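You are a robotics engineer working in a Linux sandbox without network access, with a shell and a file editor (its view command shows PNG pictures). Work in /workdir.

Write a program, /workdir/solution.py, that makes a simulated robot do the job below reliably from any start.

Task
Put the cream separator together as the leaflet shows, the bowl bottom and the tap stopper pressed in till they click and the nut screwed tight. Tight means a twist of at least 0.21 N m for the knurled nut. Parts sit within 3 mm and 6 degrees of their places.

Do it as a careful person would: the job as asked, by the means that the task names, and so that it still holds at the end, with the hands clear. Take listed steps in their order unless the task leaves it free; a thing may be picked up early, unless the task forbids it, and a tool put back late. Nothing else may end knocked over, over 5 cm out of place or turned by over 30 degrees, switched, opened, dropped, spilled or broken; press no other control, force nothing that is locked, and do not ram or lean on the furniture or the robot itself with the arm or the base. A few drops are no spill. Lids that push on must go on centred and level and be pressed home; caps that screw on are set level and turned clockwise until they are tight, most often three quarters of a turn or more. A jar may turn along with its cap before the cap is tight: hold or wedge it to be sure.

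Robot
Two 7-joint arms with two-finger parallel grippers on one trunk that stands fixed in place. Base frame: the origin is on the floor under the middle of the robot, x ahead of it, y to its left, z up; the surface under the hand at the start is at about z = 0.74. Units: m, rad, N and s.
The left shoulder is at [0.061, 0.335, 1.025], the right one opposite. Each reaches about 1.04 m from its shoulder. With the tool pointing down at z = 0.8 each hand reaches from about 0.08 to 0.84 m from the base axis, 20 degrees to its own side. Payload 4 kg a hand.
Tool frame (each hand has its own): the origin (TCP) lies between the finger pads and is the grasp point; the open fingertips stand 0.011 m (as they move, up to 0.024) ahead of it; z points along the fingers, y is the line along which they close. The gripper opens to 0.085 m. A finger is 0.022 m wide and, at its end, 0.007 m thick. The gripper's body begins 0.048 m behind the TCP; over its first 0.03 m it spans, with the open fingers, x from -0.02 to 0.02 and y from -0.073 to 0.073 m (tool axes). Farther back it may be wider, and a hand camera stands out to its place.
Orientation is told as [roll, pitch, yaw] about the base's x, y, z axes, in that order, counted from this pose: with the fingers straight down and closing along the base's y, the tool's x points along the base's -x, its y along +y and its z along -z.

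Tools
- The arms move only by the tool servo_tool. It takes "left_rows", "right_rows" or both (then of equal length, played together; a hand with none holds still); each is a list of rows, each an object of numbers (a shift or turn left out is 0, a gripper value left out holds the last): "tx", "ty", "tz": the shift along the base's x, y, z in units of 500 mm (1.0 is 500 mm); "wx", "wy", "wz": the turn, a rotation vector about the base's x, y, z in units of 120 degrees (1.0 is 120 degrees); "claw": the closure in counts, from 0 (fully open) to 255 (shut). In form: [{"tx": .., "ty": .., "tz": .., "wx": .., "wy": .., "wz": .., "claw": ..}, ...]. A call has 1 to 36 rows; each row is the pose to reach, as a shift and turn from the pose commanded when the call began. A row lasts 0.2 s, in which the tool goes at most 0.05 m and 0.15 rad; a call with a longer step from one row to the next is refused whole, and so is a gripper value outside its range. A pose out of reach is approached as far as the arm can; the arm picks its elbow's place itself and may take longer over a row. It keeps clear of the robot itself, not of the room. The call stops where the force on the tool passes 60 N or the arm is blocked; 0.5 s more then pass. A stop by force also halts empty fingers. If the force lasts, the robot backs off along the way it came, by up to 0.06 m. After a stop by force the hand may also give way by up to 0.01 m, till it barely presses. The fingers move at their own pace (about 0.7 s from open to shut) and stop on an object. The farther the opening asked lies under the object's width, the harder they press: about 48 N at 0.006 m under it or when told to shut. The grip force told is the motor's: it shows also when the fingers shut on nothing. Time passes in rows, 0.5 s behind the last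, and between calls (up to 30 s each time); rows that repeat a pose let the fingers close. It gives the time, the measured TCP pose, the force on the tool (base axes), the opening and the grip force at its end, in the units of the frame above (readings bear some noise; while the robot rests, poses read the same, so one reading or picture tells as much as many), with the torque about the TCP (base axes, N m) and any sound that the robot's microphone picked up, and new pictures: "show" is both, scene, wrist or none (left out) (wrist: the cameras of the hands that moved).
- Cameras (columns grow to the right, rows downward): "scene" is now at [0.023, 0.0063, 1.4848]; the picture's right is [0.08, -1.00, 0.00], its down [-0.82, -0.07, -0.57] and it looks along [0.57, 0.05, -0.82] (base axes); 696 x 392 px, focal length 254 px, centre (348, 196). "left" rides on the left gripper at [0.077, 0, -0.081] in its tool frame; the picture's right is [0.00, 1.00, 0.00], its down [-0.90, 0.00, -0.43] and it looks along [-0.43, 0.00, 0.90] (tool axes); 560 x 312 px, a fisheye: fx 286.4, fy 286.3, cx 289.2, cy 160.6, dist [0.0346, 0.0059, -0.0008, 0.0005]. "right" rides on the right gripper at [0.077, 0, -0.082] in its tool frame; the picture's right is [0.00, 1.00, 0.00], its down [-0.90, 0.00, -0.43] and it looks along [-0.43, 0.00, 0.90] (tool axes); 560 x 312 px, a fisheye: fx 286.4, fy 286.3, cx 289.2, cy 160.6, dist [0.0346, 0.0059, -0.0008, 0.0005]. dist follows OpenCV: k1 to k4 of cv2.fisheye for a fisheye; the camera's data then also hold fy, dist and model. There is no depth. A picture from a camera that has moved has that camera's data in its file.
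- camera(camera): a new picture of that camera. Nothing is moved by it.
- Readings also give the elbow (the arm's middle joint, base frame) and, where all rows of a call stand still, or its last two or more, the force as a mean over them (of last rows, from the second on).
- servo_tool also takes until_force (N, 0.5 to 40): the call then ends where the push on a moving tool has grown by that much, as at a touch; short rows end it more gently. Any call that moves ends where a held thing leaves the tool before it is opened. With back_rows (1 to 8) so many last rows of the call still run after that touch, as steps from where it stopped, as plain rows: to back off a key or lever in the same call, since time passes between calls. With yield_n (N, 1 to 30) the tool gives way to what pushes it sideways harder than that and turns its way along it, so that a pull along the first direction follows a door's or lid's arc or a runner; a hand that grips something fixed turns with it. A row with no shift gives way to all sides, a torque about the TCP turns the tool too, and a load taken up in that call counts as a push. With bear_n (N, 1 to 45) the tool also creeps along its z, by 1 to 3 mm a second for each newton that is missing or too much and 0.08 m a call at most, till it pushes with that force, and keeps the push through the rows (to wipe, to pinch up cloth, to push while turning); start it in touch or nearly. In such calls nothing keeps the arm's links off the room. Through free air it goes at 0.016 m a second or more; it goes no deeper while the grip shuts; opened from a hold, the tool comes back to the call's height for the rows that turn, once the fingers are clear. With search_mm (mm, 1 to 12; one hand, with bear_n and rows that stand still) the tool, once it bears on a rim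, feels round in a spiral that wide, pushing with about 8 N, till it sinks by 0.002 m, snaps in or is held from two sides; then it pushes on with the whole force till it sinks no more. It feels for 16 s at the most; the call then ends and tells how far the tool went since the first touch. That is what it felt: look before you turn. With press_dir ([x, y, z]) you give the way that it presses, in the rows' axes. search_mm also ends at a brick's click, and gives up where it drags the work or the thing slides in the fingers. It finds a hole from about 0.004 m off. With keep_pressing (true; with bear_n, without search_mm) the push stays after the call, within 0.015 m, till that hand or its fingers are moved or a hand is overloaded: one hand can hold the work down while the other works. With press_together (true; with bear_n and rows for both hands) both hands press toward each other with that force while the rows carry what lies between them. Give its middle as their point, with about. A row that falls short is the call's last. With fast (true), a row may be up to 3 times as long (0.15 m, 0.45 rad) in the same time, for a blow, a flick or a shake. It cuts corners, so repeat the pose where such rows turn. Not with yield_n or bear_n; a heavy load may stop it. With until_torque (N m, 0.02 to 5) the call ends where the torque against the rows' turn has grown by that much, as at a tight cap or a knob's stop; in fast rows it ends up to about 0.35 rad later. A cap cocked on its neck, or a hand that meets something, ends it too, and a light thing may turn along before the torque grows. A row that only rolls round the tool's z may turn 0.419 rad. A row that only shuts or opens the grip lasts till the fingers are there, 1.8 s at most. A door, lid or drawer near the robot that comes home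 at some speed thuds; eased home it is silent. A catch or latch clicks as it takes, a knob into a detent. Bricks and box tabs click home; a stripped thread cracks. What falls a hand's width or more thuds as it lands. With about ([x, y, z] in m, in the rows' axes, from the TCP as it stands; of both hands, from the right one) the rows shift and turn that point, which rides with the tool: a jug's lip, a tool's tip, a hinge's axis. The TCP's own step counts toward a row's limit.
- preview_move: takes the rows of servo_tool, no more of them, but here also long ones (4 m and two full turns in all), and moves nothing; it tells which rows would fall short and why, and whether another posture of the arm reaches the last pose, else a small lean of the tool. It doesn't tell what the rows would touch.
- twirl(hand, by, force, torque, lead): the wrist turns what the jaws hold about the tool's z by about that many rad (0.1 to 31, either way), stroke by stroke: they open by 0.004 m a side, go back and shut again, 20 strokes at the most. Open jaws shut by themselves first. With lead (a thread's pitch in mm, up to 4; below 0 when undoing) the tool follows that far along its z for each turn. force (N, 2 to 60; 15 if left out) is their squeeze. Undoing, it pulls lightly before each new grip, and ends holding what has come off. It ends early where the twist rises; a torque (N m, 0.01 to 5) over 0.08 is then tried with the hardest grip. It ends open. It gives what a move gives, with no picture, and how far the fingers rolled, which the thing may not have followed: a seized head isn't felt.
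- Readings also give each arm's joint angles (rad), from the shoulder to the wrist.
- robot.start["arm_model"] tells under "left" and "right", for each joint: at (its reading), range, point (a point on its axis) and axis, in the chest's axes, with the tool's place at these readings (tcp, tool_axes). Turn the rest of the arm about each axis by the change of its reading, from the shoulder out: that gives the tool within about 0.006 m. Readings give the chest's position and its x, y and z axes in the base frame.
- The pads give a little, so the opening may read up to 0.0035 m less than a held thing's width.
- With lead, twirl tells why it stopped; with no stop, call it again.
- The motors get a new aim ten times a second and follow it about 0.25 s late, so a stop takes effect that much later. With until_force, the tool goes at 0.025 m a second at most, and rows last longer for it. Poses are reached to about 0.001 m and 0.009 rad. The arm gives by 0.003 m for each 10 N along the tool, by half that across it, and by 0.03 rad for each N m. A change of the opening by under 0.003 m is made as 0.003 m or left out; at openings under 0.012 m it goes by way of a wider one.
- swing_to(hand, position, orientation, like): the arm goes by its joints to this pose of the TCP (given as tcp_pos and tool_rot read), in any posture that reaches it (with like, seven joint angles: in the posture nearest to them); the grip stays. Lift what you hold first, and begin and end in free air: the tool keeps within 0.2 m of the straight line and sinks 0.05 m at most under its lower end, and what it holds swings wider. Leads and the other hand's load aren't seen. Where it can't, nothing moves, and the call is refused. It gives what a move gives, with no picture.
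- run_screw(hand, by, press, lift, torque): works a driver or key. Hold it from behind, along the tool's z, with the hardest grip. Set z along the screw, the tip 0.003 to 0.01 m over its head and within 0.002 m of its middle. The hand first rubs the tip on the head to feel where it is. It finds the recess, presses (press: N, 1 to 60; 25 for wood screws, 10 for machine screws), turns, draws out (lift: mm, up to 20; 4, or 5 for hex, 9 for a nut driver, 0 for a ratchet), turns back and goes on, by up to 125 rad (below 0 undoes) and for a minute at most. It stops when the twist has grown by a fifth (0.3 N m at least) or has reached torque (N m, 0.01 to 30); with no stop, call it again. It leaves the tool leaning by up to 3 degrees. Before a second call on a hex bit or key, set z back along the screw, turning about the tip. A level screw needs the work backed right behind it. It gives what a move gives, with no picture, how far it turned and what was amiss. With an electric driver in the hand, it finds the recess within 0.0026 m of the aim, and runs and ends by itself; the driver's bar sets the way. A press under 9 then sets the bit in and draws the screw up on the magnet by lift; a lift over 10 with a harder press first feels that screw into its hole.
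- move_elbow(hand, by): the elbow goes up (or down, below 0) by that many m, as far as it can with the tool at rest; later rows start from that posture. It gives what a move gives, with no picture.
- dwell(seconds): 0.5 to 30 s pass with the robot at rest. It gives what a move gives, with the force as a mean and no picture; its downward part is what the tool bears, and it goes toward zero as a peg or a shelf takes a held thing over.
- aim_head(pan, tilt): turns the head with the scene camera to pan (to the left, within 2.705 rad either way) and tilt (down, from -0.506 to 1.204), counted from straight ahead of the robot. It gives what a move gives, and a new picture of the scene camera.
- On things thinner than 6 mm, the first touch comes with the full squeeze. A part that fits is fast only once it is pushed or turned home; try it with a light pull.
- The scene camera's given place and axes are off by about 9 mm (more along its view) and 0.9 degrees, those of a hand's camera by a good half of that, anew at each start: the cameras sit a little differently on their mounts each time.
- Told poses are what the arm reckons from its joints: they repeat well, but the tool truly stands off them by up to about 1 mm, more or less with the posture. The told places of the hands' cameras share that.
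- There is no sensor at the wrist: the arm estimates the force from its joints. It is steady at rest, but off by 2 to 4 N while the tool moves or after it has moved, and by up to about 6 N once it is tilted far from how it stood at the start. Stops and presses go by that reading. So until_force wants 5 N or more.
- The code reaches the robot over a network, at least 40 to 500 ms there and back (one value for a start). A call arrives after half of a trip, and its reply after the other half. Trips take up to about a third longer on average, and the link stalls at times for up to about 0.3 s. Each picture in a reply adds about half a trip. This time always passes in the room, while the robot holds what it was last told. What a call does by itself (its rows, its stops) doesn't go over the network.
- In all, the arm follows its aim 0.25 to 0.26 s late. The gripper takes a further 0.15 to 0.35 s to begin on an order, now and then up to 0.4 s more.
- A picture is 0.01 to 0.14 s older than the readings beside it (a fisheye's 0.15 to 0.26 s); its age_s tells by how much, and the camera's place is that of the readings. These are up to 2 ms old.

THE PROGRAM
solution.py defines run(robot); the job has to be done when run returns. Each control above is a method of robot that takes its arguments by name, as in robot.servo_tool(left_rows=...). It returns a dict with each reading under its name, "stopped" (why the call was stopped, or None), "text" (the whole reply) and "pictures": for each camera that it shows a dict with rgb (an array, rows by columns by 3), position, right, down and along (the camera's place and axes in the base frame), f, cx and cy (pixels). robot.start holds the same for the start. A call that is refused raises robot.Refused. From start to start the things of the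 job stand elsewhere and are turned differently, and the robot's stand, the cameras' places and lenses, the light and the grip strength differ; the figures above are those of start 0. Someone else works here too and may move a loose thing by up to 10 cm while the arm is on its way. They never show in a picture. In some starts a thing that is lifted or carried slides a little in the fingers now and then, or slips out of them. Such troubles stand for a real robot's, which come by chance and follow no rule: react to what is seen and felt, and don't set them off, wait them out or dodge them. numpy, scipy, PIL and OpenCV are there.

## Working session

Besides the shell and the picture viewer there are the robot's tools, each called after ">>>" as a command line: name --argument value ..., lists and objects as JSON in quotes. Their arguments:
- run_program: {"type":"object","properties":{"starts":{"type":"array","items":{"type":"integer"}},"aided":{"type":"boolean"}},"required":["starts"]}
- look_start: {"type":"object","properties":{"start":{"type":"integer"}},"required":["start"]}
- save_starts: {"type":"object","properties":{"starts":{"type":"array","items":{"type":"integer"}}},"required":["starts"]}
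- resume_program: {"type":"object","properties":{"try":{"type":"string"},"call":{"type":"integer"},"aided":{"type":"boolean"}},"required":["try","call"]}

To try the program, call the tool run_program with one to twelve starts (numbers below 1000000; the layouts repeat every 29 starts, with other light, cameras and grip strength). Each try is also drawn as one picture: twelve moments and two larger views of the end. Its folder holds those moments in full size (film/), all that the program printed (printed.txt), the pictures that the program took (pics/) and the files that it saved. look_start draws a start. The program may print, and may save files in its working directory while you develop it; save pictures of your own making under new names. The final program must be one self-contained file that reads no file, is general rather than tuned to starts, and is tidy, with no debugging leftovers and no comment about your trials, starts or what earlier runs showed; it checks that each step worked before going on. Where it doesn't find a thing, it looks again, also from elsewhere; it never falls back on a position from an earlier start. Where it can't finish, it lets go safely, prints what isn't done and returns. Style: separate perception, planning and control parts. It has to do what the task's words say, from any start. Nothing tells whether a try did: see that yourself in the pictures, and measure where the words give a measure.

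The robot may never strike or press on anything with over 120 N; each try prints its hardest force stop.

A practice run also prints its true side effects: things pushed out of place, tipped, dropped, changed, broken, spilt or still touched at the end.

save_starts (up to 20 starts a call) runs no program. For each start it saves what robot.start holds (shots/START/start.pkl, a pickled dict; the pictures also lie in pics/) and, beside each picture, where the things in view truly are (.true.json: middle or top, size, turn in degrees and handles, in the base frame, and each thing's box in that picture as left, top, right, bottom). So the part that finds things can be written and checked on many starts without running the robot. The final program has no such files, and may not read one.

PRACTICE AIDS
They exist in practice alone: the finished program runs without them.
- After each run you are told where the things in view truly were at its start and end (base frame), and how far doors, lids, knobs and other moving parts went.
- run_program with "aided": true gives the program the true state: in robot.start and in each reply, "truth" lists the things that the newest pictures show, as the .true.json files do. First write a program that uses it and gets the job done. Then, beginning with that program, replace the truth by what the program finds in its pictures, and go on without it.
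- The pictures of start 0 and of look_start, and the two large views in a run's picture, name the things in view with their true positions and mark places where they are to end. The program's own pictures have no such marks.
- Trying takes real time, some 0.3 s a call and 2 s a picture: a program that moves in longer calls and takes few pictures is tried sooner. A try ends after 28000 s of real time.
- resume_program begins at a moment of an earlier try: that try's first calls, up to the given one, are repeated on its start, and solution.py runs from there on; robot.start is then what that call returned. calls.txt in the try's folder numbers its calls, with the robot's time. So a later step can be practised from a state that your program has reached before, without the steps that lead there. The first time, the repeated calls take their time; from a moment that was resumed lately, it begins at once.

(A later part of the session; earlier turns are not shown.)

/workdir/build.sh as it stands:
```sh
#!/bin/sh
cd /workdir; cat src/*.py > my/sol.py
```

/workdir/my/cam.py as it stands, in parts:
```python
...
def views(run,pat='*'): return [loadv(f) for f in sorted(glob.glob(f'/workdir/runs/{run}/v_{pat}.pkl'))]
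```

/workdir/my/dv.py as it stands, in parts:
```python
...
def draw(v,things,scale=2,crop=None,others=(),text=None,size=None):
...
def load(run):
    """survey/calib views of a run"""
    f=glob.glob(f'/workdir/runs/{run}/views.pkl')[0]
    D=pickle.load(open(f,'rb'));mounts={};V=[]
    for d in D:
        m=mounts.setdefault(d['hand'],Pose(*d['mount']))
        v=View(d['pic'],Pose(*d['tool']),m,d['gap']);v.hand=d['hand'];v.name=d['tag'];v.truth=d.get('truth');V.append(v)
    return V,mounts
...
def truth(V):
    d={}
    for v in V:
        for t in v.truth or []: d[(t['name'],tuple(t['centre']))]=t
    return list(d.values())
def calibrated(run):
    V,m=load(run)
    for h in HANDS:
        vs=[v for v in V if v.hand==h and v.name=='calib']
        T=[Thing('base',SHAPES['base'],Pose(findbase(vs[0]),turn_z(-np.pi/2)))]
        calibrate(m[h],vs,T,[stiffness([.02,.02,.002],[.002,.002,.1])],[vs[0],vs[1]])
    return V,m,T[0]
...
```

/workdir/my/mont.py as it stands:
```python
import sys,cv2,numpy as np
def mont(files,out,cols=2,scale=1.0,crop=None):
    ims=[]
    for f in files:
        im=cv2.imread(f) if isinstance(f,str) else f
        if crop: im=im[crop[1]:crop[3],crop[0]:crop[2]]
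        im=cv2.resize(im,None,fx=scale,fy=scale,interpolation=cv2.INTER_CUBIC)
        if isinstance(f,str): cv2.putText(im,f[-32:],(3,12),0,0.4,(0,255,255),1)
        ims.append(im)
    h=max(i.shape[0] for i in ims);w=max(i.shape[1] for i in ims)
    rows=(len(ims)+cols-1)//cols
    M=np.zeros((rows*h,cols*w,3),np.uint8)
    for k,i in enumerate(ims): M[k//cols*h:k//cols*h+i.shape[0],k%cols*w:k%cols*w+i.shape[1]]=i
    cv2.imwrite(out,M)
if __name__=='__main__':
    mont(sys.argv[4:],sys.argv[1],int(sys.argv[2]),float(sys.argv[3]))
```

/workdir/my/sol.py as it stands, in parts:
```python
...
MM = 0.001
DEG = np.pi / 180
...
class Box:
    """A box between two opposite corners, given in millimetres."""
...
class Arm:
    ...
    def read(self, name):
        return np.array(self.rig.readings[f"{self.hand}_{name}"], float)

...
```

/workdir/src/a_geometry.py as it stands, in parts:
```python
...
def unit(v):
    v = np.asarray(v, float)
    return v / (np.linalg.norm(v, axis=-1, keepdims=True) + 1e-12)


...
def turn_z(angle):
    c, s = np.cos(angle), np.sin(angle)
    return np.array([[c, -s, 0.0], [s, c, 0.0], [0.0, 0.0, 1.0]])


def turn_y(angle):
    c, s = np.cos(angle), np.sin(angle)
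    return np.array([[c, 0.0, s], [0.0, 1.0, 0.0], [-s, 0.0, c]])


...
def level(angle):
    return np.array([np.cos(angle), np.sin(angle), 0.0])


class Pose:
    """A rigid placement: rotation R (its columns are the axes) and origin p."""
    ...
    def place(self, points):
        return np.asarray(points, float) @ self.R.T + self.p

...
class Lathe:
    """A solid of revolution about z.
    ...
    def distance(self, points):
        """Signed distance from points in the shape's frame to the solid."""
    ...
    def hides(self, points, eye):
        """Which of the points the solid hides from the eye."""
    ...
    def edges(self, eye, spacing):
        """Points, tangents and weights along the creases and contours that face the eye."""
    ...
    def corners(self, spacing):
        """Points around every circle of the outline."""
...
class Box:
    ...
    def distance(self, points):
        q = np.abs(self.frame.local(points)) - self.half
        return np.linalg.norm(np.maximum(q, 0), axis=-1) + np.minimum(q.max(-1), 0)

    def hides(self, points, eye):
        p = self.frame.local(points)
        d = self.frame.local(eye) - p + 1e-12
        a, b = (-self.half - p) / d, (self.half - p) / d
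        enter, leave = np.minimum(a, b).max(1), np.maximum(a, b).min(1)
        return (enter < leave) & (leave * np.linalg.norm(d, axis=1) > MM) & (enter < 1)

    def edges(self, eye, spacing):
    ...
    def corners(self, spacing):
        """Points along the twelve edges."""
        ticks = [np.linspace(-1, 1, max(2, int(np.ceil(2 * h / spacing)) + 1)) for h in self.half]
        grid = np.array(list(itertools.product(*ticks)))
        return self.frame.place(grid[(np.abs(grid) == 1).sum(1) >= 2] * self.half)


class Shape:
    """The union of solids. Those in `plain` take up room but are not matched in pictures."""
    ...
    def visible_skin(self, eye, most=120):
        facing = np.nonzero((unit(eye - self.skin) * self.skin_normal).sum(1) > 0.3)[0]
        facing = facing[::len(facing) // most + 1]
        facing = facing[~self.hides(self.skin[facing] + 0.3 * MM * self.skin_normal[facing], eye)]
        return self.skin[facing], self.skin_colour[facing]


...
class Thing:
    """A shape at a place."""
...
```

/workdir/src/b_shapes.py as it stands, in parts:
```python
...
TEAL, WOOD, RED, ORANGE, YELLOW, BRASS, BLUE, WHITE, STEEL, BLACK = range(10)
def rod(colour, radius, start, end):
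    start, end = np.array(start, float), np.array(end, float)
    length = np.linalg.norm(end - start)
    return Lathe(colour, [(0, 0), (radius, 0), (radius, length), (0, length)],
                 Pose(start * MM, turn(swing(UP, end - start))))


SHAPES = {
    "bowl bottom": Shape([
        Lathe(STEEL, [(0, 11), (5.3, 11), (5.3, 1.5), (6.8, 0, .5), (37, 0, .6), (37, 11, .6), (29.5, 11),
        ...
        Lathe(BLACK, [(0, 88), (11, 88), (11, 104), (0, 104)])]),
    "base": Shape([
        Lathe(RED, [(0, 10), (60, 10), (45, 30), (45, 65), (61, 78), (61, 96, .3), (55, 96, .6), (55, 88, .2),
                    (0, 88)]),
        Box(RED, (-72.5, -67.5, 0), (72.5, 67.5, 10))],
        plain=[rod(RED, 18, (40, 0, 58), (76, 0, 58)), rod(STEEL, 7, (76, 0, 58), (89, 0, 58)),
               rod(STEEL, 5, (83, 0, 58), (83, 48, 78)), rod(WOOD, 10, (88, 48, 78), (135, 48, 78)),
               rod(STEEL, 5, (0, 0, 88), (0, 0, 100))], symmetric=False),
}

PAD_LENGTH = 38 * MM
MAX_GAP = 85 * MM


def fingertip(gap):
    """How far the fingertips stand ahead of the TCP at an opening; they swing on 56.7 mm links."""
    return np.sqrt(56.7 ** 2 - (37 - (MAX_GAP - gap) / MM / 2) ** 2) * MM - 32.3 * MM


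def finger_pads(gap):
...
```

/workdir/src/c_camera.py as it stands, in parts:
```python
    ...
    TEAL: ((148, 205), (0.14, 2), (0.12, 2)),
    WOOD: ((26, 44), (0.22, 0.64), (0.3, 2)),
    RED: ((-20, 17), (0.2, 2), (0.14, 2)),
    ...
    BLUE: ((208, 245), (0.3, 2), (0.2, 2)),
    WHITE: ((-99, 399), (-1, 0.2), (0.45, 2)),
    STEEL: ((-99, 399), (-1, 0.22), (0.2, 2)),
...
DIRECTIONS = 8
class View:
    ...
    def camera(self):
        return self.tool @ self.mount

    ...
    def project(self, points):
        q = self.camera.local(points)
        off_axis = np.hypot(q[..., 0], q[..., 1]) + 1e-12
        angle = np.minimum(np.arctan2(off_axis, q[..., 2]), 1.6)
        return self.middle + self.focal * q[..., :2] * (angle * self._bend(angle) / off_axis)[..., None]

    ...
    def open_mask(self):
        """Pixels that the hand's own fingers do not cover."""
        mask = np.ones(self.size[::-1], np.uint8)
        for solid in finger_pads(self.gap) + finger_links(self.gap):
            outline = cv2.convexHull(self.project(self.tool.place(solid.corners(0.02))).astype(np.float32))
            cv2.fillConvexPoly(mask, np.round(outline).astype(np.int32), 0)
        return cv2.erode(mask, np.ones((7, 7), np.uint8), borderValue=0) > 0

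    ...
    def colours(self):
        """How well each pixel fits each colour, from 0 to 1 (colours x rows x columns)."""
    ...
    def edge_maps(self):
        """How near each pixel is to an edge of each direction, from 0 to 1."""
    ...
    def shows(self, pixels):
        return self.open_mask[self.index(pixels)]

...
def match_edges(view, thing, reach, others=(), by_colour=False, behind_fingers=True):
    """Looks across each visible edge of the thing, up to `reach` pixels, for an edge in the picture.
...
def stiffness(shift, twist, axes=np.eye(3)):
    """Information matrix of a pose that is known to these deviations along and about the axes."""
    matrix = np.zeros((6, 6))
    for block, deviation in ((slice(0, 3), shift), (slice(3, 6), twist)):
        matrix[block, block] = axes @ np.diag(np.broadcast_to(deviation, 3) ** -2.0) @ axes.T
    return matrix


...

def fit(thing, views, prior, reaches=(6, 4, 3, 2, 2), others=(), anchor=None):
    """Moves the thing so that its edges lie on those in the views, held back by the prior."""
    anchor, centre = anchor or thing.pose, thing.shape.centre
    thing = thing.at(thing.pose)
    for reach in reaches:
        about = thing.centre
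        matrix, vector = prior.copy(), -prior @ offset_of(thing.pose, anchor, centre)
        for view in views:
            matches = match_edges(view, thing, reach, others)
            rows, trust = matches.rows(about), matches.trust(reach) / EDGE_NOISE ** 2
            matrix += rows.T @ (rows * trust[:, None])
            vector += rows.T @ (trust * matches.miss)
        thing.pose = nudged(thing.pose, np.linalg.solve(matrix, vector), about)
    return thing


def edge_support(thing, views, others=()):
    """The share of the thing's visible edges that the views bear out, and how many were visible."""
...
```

View /workdir/my/a.png

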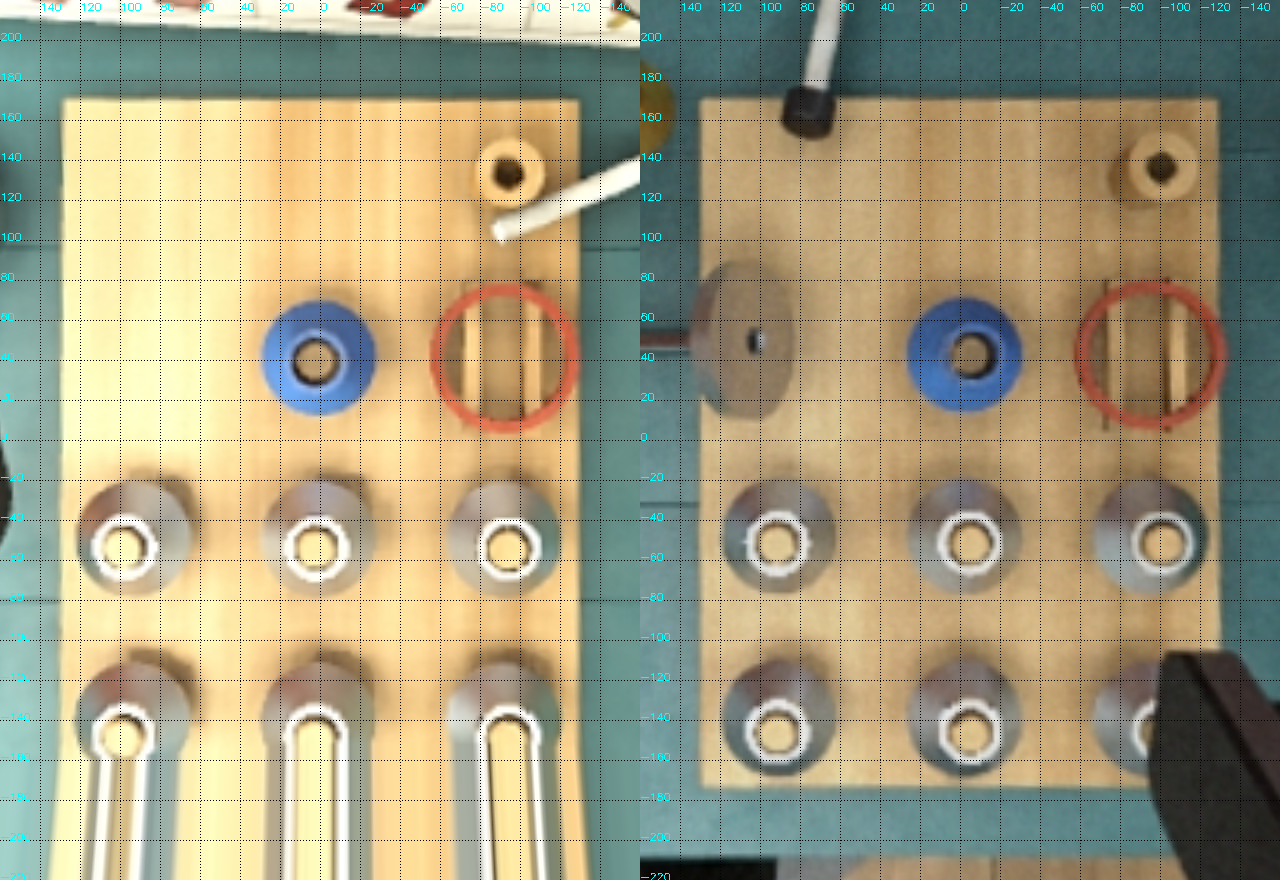

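```bash
cd /workdir; python - <<'E'
p='src/b_shapes.py';s=open(p).read()
old=s[s.index('    "base": Shape(['):s.index('PAD_LENGTH =')]
new='''    "base": Shape([
        Lathe(RED, [(0, 10), (60, 10), (45, 30), (45, 65), (61, 78), (61, 96, .3), (55, 96, .6), (55, 88, .2),
                    (0, 88)]),
        Box(RED, (-72.5, -67.5, 0), (72.5, 67.5, 10))],
        plain=[rod(RED, 18, (40, 0, 58), (76, 0, 58)), rod(STEEL, 7, (76, 0, 58), (89, 0, 58)),
               rod(STEEL, 5, (83, 0, 58), (83, 48, 78)), rod(WOOD, 10, (88, 48, 78), (135, 48, 78)),
               rod(STEEL, 5, (0, 0, 88), (0, 0, 100))], symmetric=False),
    "board": Shape(
        [Box(WOOD, (-172, -130, 0), (172, 130, 10))],
        plain=[rod(WOOD, 16, (132, -90, 10), (132, -90, 40)),
               Box(WOOD, (5, -79, 10), (83, -71, 20)), Box(WOOD, (5, -109, 10), (83, -101, 20)),
               *(rod(WOOD, 9, (x, y, 10), (x, y, 36)) for x, y in (*DISC_PEGS, NECKED_PEG))], symmetric=False),
    "leaflet": Shape(
        [Box(WHITE, (0, -210, 0), (1, 210, 297), Pose(R=turn_y(20 * DEG)))],
        plain=[Box(WHITE, (-1, -210, 0), (0, 210, 297), Pose((0.203, 0, 0), turn_y(-20 * DEG)))], symmetric=False),
}

'''
s=s.replace(old,new)
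s=s.replace('''SHAPES = {
''','''DISC_PEGS = list(itertools.product((-132, -44), (90, 0, -90)))
NECKED_PEG = (44, 0)

SHAPES = {
''')
open(p,'w').write(s)
p='src/c_camera.py';s=open(p).read()
s=s.replace("WOOD: ((26, 44), (0.22, 0.64), (0.3, 2))","WOOD: ((26, 64), (0.2, 0.64), (0.3, 2))")
s=s.replace('''def fit(thing, views, prior, reaches=(6, 4, 3, 2, 2), others=(), anchor=None):''','''def fit(thing, views, prior, reaches=(6, 4, 3, 2, 2), others=(), anchor=None, by_colour=False):''')
s=s.replace('''            matches = match_edges(view, thing, reach, others)
            rows, trust''','''            matches = match_edges(view, thing, reach, others, by_colour)
            rows, trust''')
open(p,'w').write(s)
E
cat > src/d_search.py <<'E'


# ======================================================================================
# Perception: finding things on the table
# ======================================================================================

TABLE = 0.74
CELL = 3 * MM
GRID = np.stack(np.mgrid[0.2:1.15:CELL, -0.8:0.8:CELL], -1)

STENCILS = {  # colour, height, weight, and a patch's middle and half sizes (mm)
    "base": [(RED, 96, 2.0, (0, 0, 43, 43)), (RED, 96, -1.0, (0, 0, 80, 80)), (STEEL, 96, 0.5, (0, 0, 6, 6)),
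             (WOOD, 78, 0.5, (111, 48, 22, 7)), (WOOD, 78, -0.5, (111, 48, 35, 30)),
             *((RED, 10, 0.15, (x, y, 9, 9)) for x in (-62, 62) for y in (-57, 57))],
    "board": [(WOOD, 10, 2.0, (0, 0, 172, 130)), (TEAL, 10, -3.0, (0, 0, 172, 130)), (TEAL, 10, 3.0, (0, 0, 195, 153)),
              (BLUE, 30, 0.1, (*NECKED_PEG, 18, 18))],
    "leaflet": [(WHITE, 0, 1.0, (25, 0, 25, 210)), (TEAL, 0, 0.7, (-15, 0, 15, 210)),
                (TEAL, 0, 0.2, (10, 230, 20, 15)), (TEAL, 0, 0.2, (10, -230, 20, 15))],
}


def plan_view(views, layers, height, masks=None):
    """A map of the table from above: each view's layer, taken to lie at a height over the table."""
    points = np.dstack([GRID, np.full(GRID.shape[:2], TABLE + height)])
    total, weight = np.zeros((2, *GRID.shape[:2]), np.float32)
    for k, (view, layer) in enumerate(zip(views, layers)):
        index = view.index(view.project(points))
        share = (masks[k] if masks else view.open_mask)[index] * unit(view.camera.p - points)[..., 2] ** 6
        total += share * layer[index]
        weight += share
    return total / (weight + 1e-3)


def find_fixture(name, views, yaws):
    """Lays the fixture's stencil over maps of the colours, and returns it where it fits best."""
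    maps = {key: plan_view(views, [view.colours[key[0]] for view in views], key[1] * MM)[::2, ::2]
            for key in {entry[:2] for entry in STENCILS[name]}}
    size = int(np.ceil((np.linalg.norm(SHAPES[name].hull[:, :2], axis=1).max() + 0.04) / (2 * CELL)))
    offsets = np.stack(np.mgrid[-size:size + 1, -size:size + 1], -1) * 2 * CELL / MM
    best = Thing(name, SHAPES[name], Pose(), -np.inf)
    for yaw in yaws:
        local, kernels = offsets @ turn_z(yaw)[:2, :2], dict.fromkeys(maps, 0)
        for colour, height, weight, patch in STENCILS[name]:
            inside = np.clip((patch[2:] - np.abs(local - patch[:2])).min(-1) / 6 + 0.5, 0, 1)
            kernels[colour, height] += weight * inside / inside.sum()
        score = sum(cv2.filter2D(maps[key], -1, kernels[key], borderType=cv2.BORDER_CONSTANT) for key in maps)
        if score.max() > best.score:
            best.pose = Pose([*GRID[::2, ::2].reshape(-1, 2)[score.argmax()], TABLE], turn_z(yaw))
            best.score = float(score.max())
    return best


def table_top(views):
    """Which cells of the map lie on the table."""
    teal = plan_view(views, [view.colours[TEAL] for view in views], 0.0) > 0.6
    teal = cv2.morphologyEx(teal.astype(np.uint8), cv2.MORPH_OPEN, np.ones((5, 5), np.uint8))
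    _, labels, stats, _ = cv2.connectedComponentsWithStats(cv2.dilate(teal, np.ones((15, 15), np.uint8)))
    cells = cv2.findNonZero(teal * (labels == 1 + stats[1:, cv2.CC_STAT_AREA].argmax()))
    return cv2.fillConvexPoly(np.zeros_like(teal), cv2.convexHull(cells), 1) > 0


def outline(view, pose, solid):
    pixels = view.project(pose.place(solid.corners(15 * MM)))
    return np.round(cv2.convexHull(pixels.astype(np.float32))).astype(np.int32)


def unexplained(view, known):
    """The pixels that no known thing covers, and how much each looks like a part on the table or board."""
    mask, board = view.open_mask.astype(np.uint8), np.zeros(view.size[::-1], np.uint8)
    for thing in known:
        for solid in thing.shape.solids:
            slab = thing.name == "board" and solid in thing.shape.seen
            cv2.fillConvexPoly(board if slab else mask, outline(view, thing.pose, solid), int(slab))
    ground = np.maximum(view.colours[TEAL], view.colours[WOOD] * cv2.dilate(board, None, iterations=2))
    busy = np.sort(view.edge_maps[::2], axis=0)[-2:].mean(0) * (cv2.morphologyEx(
        board, cv2.MORPH_GRADIENT, None, iterations=4) == 0)
    return cv2.erode(mask, None, iterations=2) > 0, np.maximum(1 - ground, np.clip(3 * busy - 0.6, 0, 1))


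def colour_support(thing, views, others=()):
    """The share of the thing's visible skin that has its colour in the views."""
    found = total = 0.0
    for view in views:
        points, colour = thing.shape.visible_skin(thing.pose.local(view.camera.p))
        points = thing.pose.place(points)
        pixels = view.project(points)
        seen = view.shows(pixels)
        for other in others:
            seen &= ~other.hides(points, view.camera.p)
        found += view.colours[(colour, *view.index(pixels))][seen].sum(dtype=float)
        total += seen.sum()
    return found / (total + 2)


def merit(edges, colour):
    return edges * (0.4 + 0.6 * np.minimum(colour / 0.5, 1))


def rate_places(shape, R, places, views, masks):
    """How well the shape, turned by R, fits the views with its centre at each of some nearby places."""
    sums, middle = np.zeros((4, len(places))), places.mean(0)
    pose = Pose(middle - R @ shape.centre, R)
    for view, mask in zip(views, masks):
        eye = pose.local(view.camera.p)
        points, tangents, _, weight, _ = shape.edges(eye, 2.5 * shape.spacing)
        skin, colour = shape.visible_skin(eye, 24)
        points, skin = pose.place(points), pose.place(skin)
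        along = view.project(points + MM * tangents @ R.T) - view.project(points)
        direction = np.round(np.arctan2(-along[:, 0], along[:, 1]) / np.pi * DIRECTIONS).astype(int) % DIRECTIONS
        for k, (spots, layers, layer, share) in enumerate(((points, view.edge_maps, direction, weight),
                                                           (skin, view.colours, colour, 1.0))):
            index = view.index(view.project(spots + (places - middle)[:, None]))
            seen = mask[index] * share
            sums[2 * k] += (layers[(layer, *index)] * seen).sum(1)
            sums[2 * k + 1] += seen.sum(1) + 0.2 * np.sum(share * np.ones(len(spots)))
    return merit(sums[0] / (sums[1] + 1e-9), sums[2] / (sums[3] + 1e-9))


def orientations(shape, tilts):
    for tilt in tilts:
        sweep = shape.radius * (np.sin(min(tilt * DEG, np.pi - tilt * DEG)) if shape.symmetric else 0.5)
        count = max(1, round(2 * np.pi * sweep / (7 * MM)))
        for yaw in np.arange(count) * 2 * np.pi / count:
            yield turn_z(yaw) @ turn_y(tilt * DEG)


def best_views(views, masks, point, count):
    """The views that show most of the surroundings of a point, and from steeply above."""
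    around = point + 0.03 * np.array([level(angle) for angle in range(6)])
    worth = [mask[view.index(view.project(around))].mean() * unit(view.camera.p - point)[2] ** 3
             / np.linalg.norm(view.camera.p - point) for view, mask in zip(views, masks)]
    return [k for k in np.argsort(worth)[::-1][:count] if worth[k] > 0.15 * max(worth)]


def judge(thing, views, others):
    """Scores the thing by how well the views bear it out."""
    thing.score = float(merit(edge_support(thing, views, others)[0], colour_support(thing, views, others)))
    return thing


def clashes(thing, others, depth=5 * MM):
    near = [o for o in others if np.linalg.norm(o.centre - thing.centre) < o.shape.radius + thing.shape.radius]
    hull = thing.pose.place(thing.shape.hull)
    return hull[:, 2].min() < TABLE - depth or any(other.distance(hull).min() < -depth for other in near)


def search(name, views, known, region, tilts, heights=(0.0, 10 * MM)):
    """Candidates for a loose part in a region of the map, best first.

    The part is tried in the given tilts, resting at the given heights, wherever the pictures show
    something that the known things do not explain.
    """
    shape = SHAPES[name]
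    masks, odd = zip(*(unexplained(view, known) for view in views))
    odd = cv2.GaussianBlur(plan_view(views, odd, 12 * MM, masks) * region, (0, 0), 1.5) > 0.45
    width = 2 * round(0.45 * shape.radius / CELL) + 1
    seeds = GRID[(cv2.dilate(odd.astype(np.uint8), cv2.getStructuringElement(cv2.MORPH_ELLIPSE, (width, width))) > 0)
                 & region]
    hits = []
    while len(seeds):
        in_tile = np.abs(seeds - seeds[0] - (0.04, 0)).max(1) < 0.06
        tile, seeds = seeds[in_tile], seeds[~in_tile]
        chosen = best_views(views, masks, np.r_[tile.mean(0), TABLE + 0.02], 3)
        for R in orientations(shape, tilts) if chosen else ():
            rise = -((shape.hull - shape.centre) @ R[2]).min()
            places = np.vstack([np.c_[tile, np.full(len(tile), TABLE + height + rise)] for height in heights])
            rating = rate_places(shape, R, places, [views[k] for k in chosen], [masks[k] for k in chosen])
            hits.append((rating.max(), Pose(places[rating.argmax()] - R @ shape.centre, R)))
    found, tried = [], []
    for _, pose in sorted(hits, key=lambda hit: -hit[0]):
        thing = Thing(name, shape, pose)
        if sum(np.linalg.norm(thing.centre - centre) < 0.03 for centre in tried) < 3 and len(tried) < 9:
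            tried.append(thing.centre)
            near = [views[k] for k in best_views(views, masks, thing.centre, 4)]
            thing = judge(fit(thing, near, stiffness(6 * MM, 0.15), others=known), near, known)
            if not clashes(thing, known):
                found.append(thing)
    return sorted(found, key=lambda thing: -thing.score)
E
./build.sh; cd my; cat > t4.py <<'E'
from dv import *
def fixtures(run):
    V,m,base=calibrated(run);S=[v for v in V if v.name=='survey']
    board=find_fixture('board',S,np.arange(0,360,4)*DEG)
    flat=stiffness([.02,.02,.001],[.001,.001,.1])
    board=fit(board,S,flat,(8,5,3),[base],by_colour=True);board=fit(board,S,flat,(3,2,2),[base])
    leaf=find_fixture('leaflet',S,np.arange(-45,45,2)*DEG)
    return V,S,m,base,board,leaf
if __name__=='__main__':
  ims=[]
  for run in sorted(glob.glob('/workdir/runs/00[89]_*'))[:13]:
    run=run.split('/')[-1];t=time.time()
    V,m=load(run);b0=find_fixture('base',[v for v in V if v.name=='survey'],np.arange(0,360,10)*DEG)
    V,S,m,base,board,leaf=fixtures(run)
    print(run,b0.pose.p,round(b0.pose.yaw/DEG),round(b0.score,2),board.pose.p,round(board.pose.yaw/DEG,1),leaf.pose.p,round(leaf.pose.yaw/DEG),round(leaf.score,2),'%.1f'%(time.time()-t))
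    T=table_top(S);print('   table',GRID[T].min(0)-base.pose.p[:2],GRID[T].max(0)-base.pose.p[:2])
    ims.append(draw(S[6],[base,board,leaf],1))
  mont(ims[:9],'a.png',3)
E
python t4.py
```

```text
008_start14 [0.68  0.058 0.74 ] -90 2.25 [ 0.612 -0.271  0.738] -1.1 [ 0.89 -0.23  0.74] 3 1.92 4.2
   table [-0.258 -0.651] [0.459 0.645]
009_start0 [0.572 0.01  0.74 ] -90 2.23 [ 0.509 -0.31   0.741] -1.3 [ 0.806 -0.278  0.74 ] 5 1.91 4.0
   table [-0.26 -0.65] [0.454 0.643]
009_start1 [ 0.68 -0.05  0.74] -90 2.1 [ 0.675 -0.397  0.738] -0.2 [ 0.878 -0.434  0.74 ] -3 1.82 3.9
   table [-0.261 -0.647] [0.453 0.655]
009_start10 [ 0.524 -0.056  0.74 ] -90 2.36 [ 0.472 -0.368  0.74 ] 9.1 [ 0.746 -0.32   0.74 ] -5 1.77 3.9
   table [-0.264 -0.651] [0.456 0.645]
009_start11 [0.566 0.058 0.74 ] -90 2.29 [ 0.539 -0.276  0.741] 3.4 [ 0.794 -0.248  0.74 ] 3 1.86 3.8
   table [-0.263 -0.646] [0.457 0.644]
009_start2 [0.524 0.106 0.74 ] -90 2.38 [ 0.475 -0.195  0.74 ] 0.1 [ 0.758 -0.122  0.74 ] -1 1.89 3.9
   table [-0.264 -0.648] [0.459 0.645]
009_start3 [ 0.668 -0.002  0.74 ] -90 2.14 [ 0.627 -0.295  0.74 ] 0.2 [ 0.896 -0.356  0.74 ] -5 1.77 4.0
   table [-0.257 -0.649] [0.457 0.644]
009_start4 [0.626 0.004 0.74 ] -90 2.23 [ 0.568 -0.332  0.74 ] 3.9 [0.482 0.418 0.74 ] -27 1.53 4.1
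   table [-0.259 -0.647] [0.455 0.643]
009_start5 [ 0.524 -0.05   0.74 ] -90 2.2 [ 0.464 -0.355  0.739] -2.1 [ 0.764 -0.302  0.74 ] 1 1.79 4.0
   table [-0.258 -0.645] [0.459 0.645]
009_start6 [ 0.572 -0.05   0.74 ] -90 2.27 [ 0.509 -0.383  0.741] 0.9 [ 0.806 -0.356  0.74 ] 1 1.77 3.9
   table [-0.257 -0.647] [0.46  0.649]
009_start7 [ 0.572 -0.002  0.74 ] -90 2.13 [ 0.526 -0.309  0.74 ] -5.8 [ 0.806 -0.29   0.74 ] -3 1.75 4.0
   table [-0.264 -0.647] [0.456 0.646]
009_start8 [0.524 0.052 0.74 ] -90 2.26 [ 0.477 -0.247  0.74 ] -0.2 [ 0.752 -0.176  0.74 ] -5 1.93 4.0
   table [-0.262 -0.651] [0.458 0.645]
009_start9 [0.566 0.052 0.74 ] -90 2.24 [ 0.56  -0.271  0.739] 2.1 [ 0.8   -0.206  0.74 ] 5 1.86 4.1
   table [-0.26  -0.648] [0.46  0.645]
```

View /workdir/my/a.png

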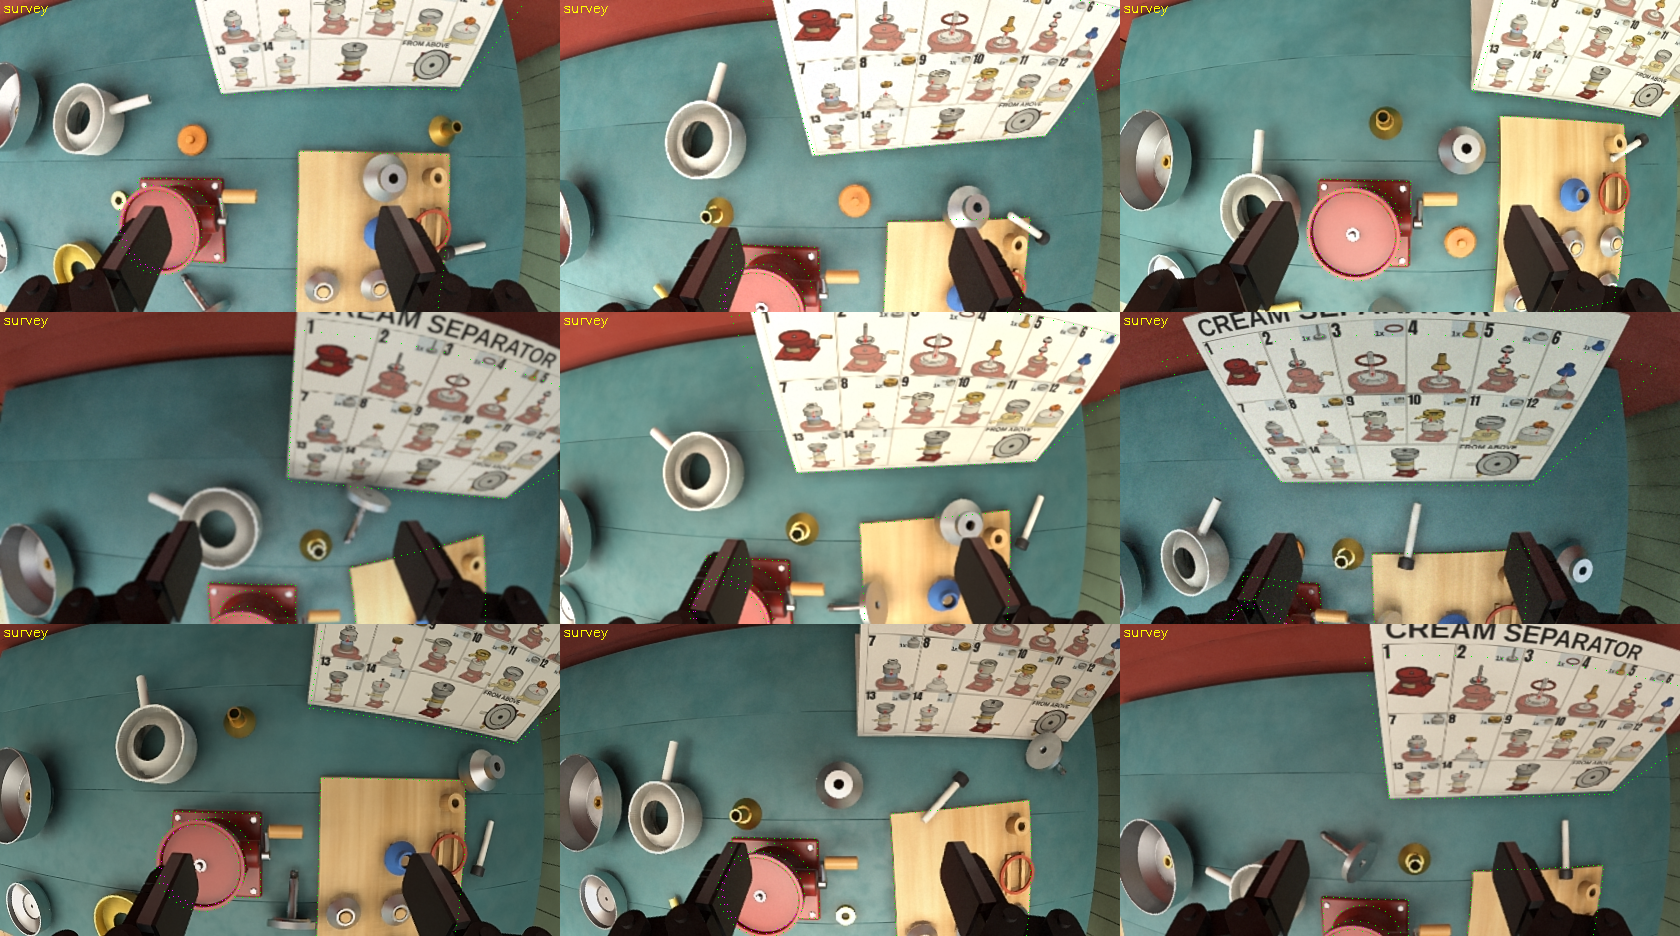

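```bash
cd /workdir; python - <<'E'
p='src/c_camera.py';s=open(p).read()
s=s.replace("WHITE: ((-99, 399), (-1, 0.2), (0.45, 2))","WHITE: ((-99, 399), (-1, 0.25), (0.42, 2))")
open(p,'w').write(s)
p='src/d_search.py';s=open(p).read()
s=s.replace('''[(WHITE, 0, 1.0, (25, 0, 25, 210)), (TEAL, 0, 0.7, (-15, 0, 15, 210)),''','''[(WHITE, 0, 1.0, (40, 0, 40, 210)), (TEAL, 0, -1.0, (20, 0, 20, 210)), (TEAL, 0, 0.7, (-15, 0, 15, 210)),''')
open(p,'w').write(s)
E
./build.sh; cd my; cat > t5.py <<'E'
from t4 import *
ims=[]
for run in ['009_start4','009_start2','009_start7','009_start5','009_start9','009_start10']:
    V,S,m,base,board,leaf=fixtures(run)
    l2=fit(leaf,S[4:],stiffness([.01,.01,.002],[.005,.3,.1]),(24,16,12,8,5,3),by_colour=True)
    l2=fit(l2,S[4:],stiffness([.01,.01,.002],[.005,.3,.1]),(3,2,2))
    print(run,leaf.pose.p,round(leaf.pose.yaw/DEG),round(leaf.score,2),l2.pose.p,Rotation.from_matrix(l2.pose.R).as_euler('xyz',degrees=True))
    ims.append(draw(S[6],[l2],1))
mont(ims,'a.png',3)
E
python t5.py
```

```text
009_start4 [ 0.86 -0.35  0.74] 1 1.72 [ 0.86  -0.347  0.748] [ 0.208 10.754  0.756]
009_start2 [ 0.764 -0.122  0.74 ] -1 1.84 [ 0.763 -0.125  0.74 ] [0.798 4.036 0.206]
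009_start7 [ 0.812 -0.29   0.74 ] -3 1.87 [ 0.811 -0.289  0.751] [-0.141 10.891 -2.668]
009_start5 [ 0.77  -0.302  0.74 ] 1 1.8 [ 0.769 -0.303  0.74 ] [0.469 4.33  1.674]
009_start9 [ 0.8  -0.2   0.74] 5 1.9 [ 0.802 -0.204  0.747] [0.273 9.994 4.624]
009_start10 [ 0.746 -0.32   0.74 ] -5 1.75 [ 0.75  -0.318  0.742] [ 0.079  3.846 -5.532]
```

View /workdir/my/a.png

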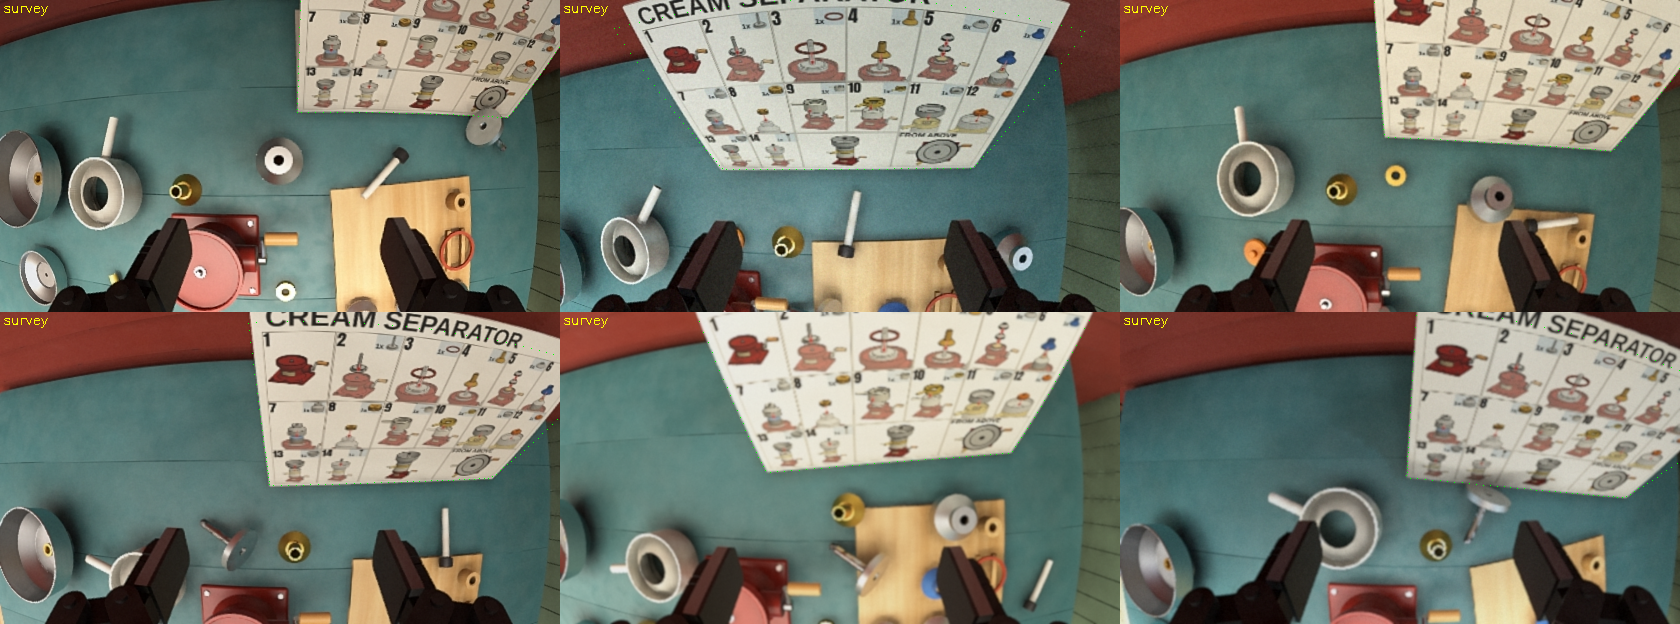

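```bash
cd /workdir; python - <<'E'
p='src/b_shapes.py';s=open(p).read()
s=s.replace('''[Box(WHITE, (0, -210, 0), (1, 210, 297), Pose(R=turn_y(20 * DEG)))],
        plain=[Box(WHITE, (-1, -210, 0), (0, 210, 297), Pose((0.203, 0, 0), turn_y(-20 * DEG)))], symmetric=False),''','''[Box(WHITE, (0, -214, 0), (4, 214, 315), Pose(R=turn_y(29 * DEG)))],
        plain=[Box(WHITE, (-4, -214, 0), (0, 214, 280), Pose((0.2, 0, 0), turn_y(-10 * DEG)))], symmetric=False),''')
open(p,'w').write(s)
E
./build.sh; cd my; cat > t6.py <<'E'
from t4 import *
ORDER=[('milk tank',[0]),('float chamber',[0]),('skim milk spout',[0]),('cream spout',[0]),('bowl hood',[0,12]),('milk distributor',[0,20]),('milk float',[0]),('tap stopper',[93,82,104]),('bowl bottom',[106,117]),('knurled nut',[0])]
def scene(run,verbose=True):
    V,S,m,base,board,leaf=fixtures(run);tr=truth(V)
    known=[base,board,leaf];region=table_top(S);out=run
    for nm,xy,z in [('cone disc',p,21.5) for p in DISC_PEGS]+[('necked disc',NECKED_PEG,21.5),('rubber ring',(44,-90),20)]:
        t=Thing(nm,SHAPES[nm],Pose(board.pose.place(np.array([*xy,z])*MM)))
        t=judge(fit(t,S,stiffness(.003,.03),(4,3,2,2),[k for k in known if k is not board]),S,[k for k in known if k is not board]);known.append(t);out+=' %.2f'%t.score
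    if verbose:print(out)
    out=''
    for nm,tilts in ORDER:
        t0=time.time();c=search(nm,S,known,region,tilts,(0.0,) if 'spout' in nm or 'tank' in nm or 'chamber' in nm else (0,0.01))
        if not c: out+=f' | {nm[-6:]} NONE';continue
        b=c[0];known.append(b);T=[np.linalg.norm(np.array(x['centre'])-b.centre)*1000 for x in tr if x['name']==nm]
        r=[x.score for x in c if np.linalg.norm(x.centre-b.centre)>0.02]
        out+=f" | {nm[-6:]} {b.score:.2f}/{(r or [0])[0]:.2f} e{(T or [-1])[0]:.0f} t{b.pose.tilt/DEG:.0f} {time.time()-t0:.0f}s"
    if verbose:print(out,flush=True)
    return V,S,m,known
def one(run):
    V,S,m,known=scene(run)
    pickle.dump(([(t.name,t.pose.p,t.pose.R) for t in known],{h:(m[h].p,m[h].R) for h in m}),open(f'/workdir/my/scenes/{run}.pkl','wb'))
if __name__=='__main__':
    import multiprocessing as mp,os
    os.makedirs('scenes',exist_ok=True);cv2.setNumThreads(1)
    runs=[r.split('/')[-1] for r in sorted(glob.glob('/workdir/runs/00[89]_*'))][:int(sys.argv[1])]
    with mp.Pool(2) as p:p.map(one,runs,1)
E
OMP_NUM_THREADS=1 python t6.py 2
```

```text
008_start14 0.71 0.66 0.67 0.65 0.65 0.64 0.71 0.62
 | k tank 0.68/0.30 e3 t1 4s | hamber 0.70/0.39 e3 t2 3s |  spout 0.77/0.68 e1 t1 73s |  spout 0.75/0.72 e11 t2 58s | l hood 0.65/0.30 e3 t1 14s | ibutor 0.68/0.26 e2 t1 12s |  float 0.61/0.35 e3 t5 2s | topper 0.73/0.39 e-1 t79 123s | bottom 0.59/0.31 e2 t111 120s | ed nut 0.85/0.29 e1 t1 2s
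009_start0 0.73 0.65 0.68 0.69 0.66 0.69 0.72 0.70
 | k tank 0.23/0.22 e374 t0 4s | hamber 0.69/0.29 e3 t2 3s |  spout 0.77/0.22 e2 t0 74s |  spout 0.77/0.70 e9 t1 64s | l hood 0.62/0.27 e3 t11 17s | ibutor 0.68/0.31 e1 t1 16s |  float 0.59/0.41 e2 t3 2s | topper 0.82/0.45 e-1 t95 148s | bottom 0.60/0.50 e3 t112 148s | ed nut 0.66/0.36 e-1 t1 2s
```

```bash
cd /workdir/my; ls scenes; cat >> dv.py <<'E'
def saved(run):
    V,m=load(run);T,M=pickle.load(open(f'/workdir/my/scenes/{run}.pkl','rb'))
    for h in m: m[h].p,m[h].R=M[h]
    return V,m,[Thing(n,SHAPES[n],Pose(p,R)) for n,p,R in T]
E
cat > t7.py <<'E'
from dv import *
ims=[]
for run in ['009_start0','008_start14']:
    V,m,K=saved(run);S=[v for v in V if v.name=='survey'];region=table_top(S)
    for known in (K[:11],K[:-3]):
        masks,odd=zip(*(unexplained(v,known) for v in S))
        o=cv2.GaussianBlur(plan_view(S,odd,0.012,masks)*region,(0,0),1.5)
        im=np.dstack([o*255,o*255,(o>0.45)*255]).astype(np.uint8)[::-1,::-1];ims.append(im.copy())
mont(ims,'a.png',2,1.3)
E
python t7.py
```

```text
008_start14.pkl
009_start0.pkl
```

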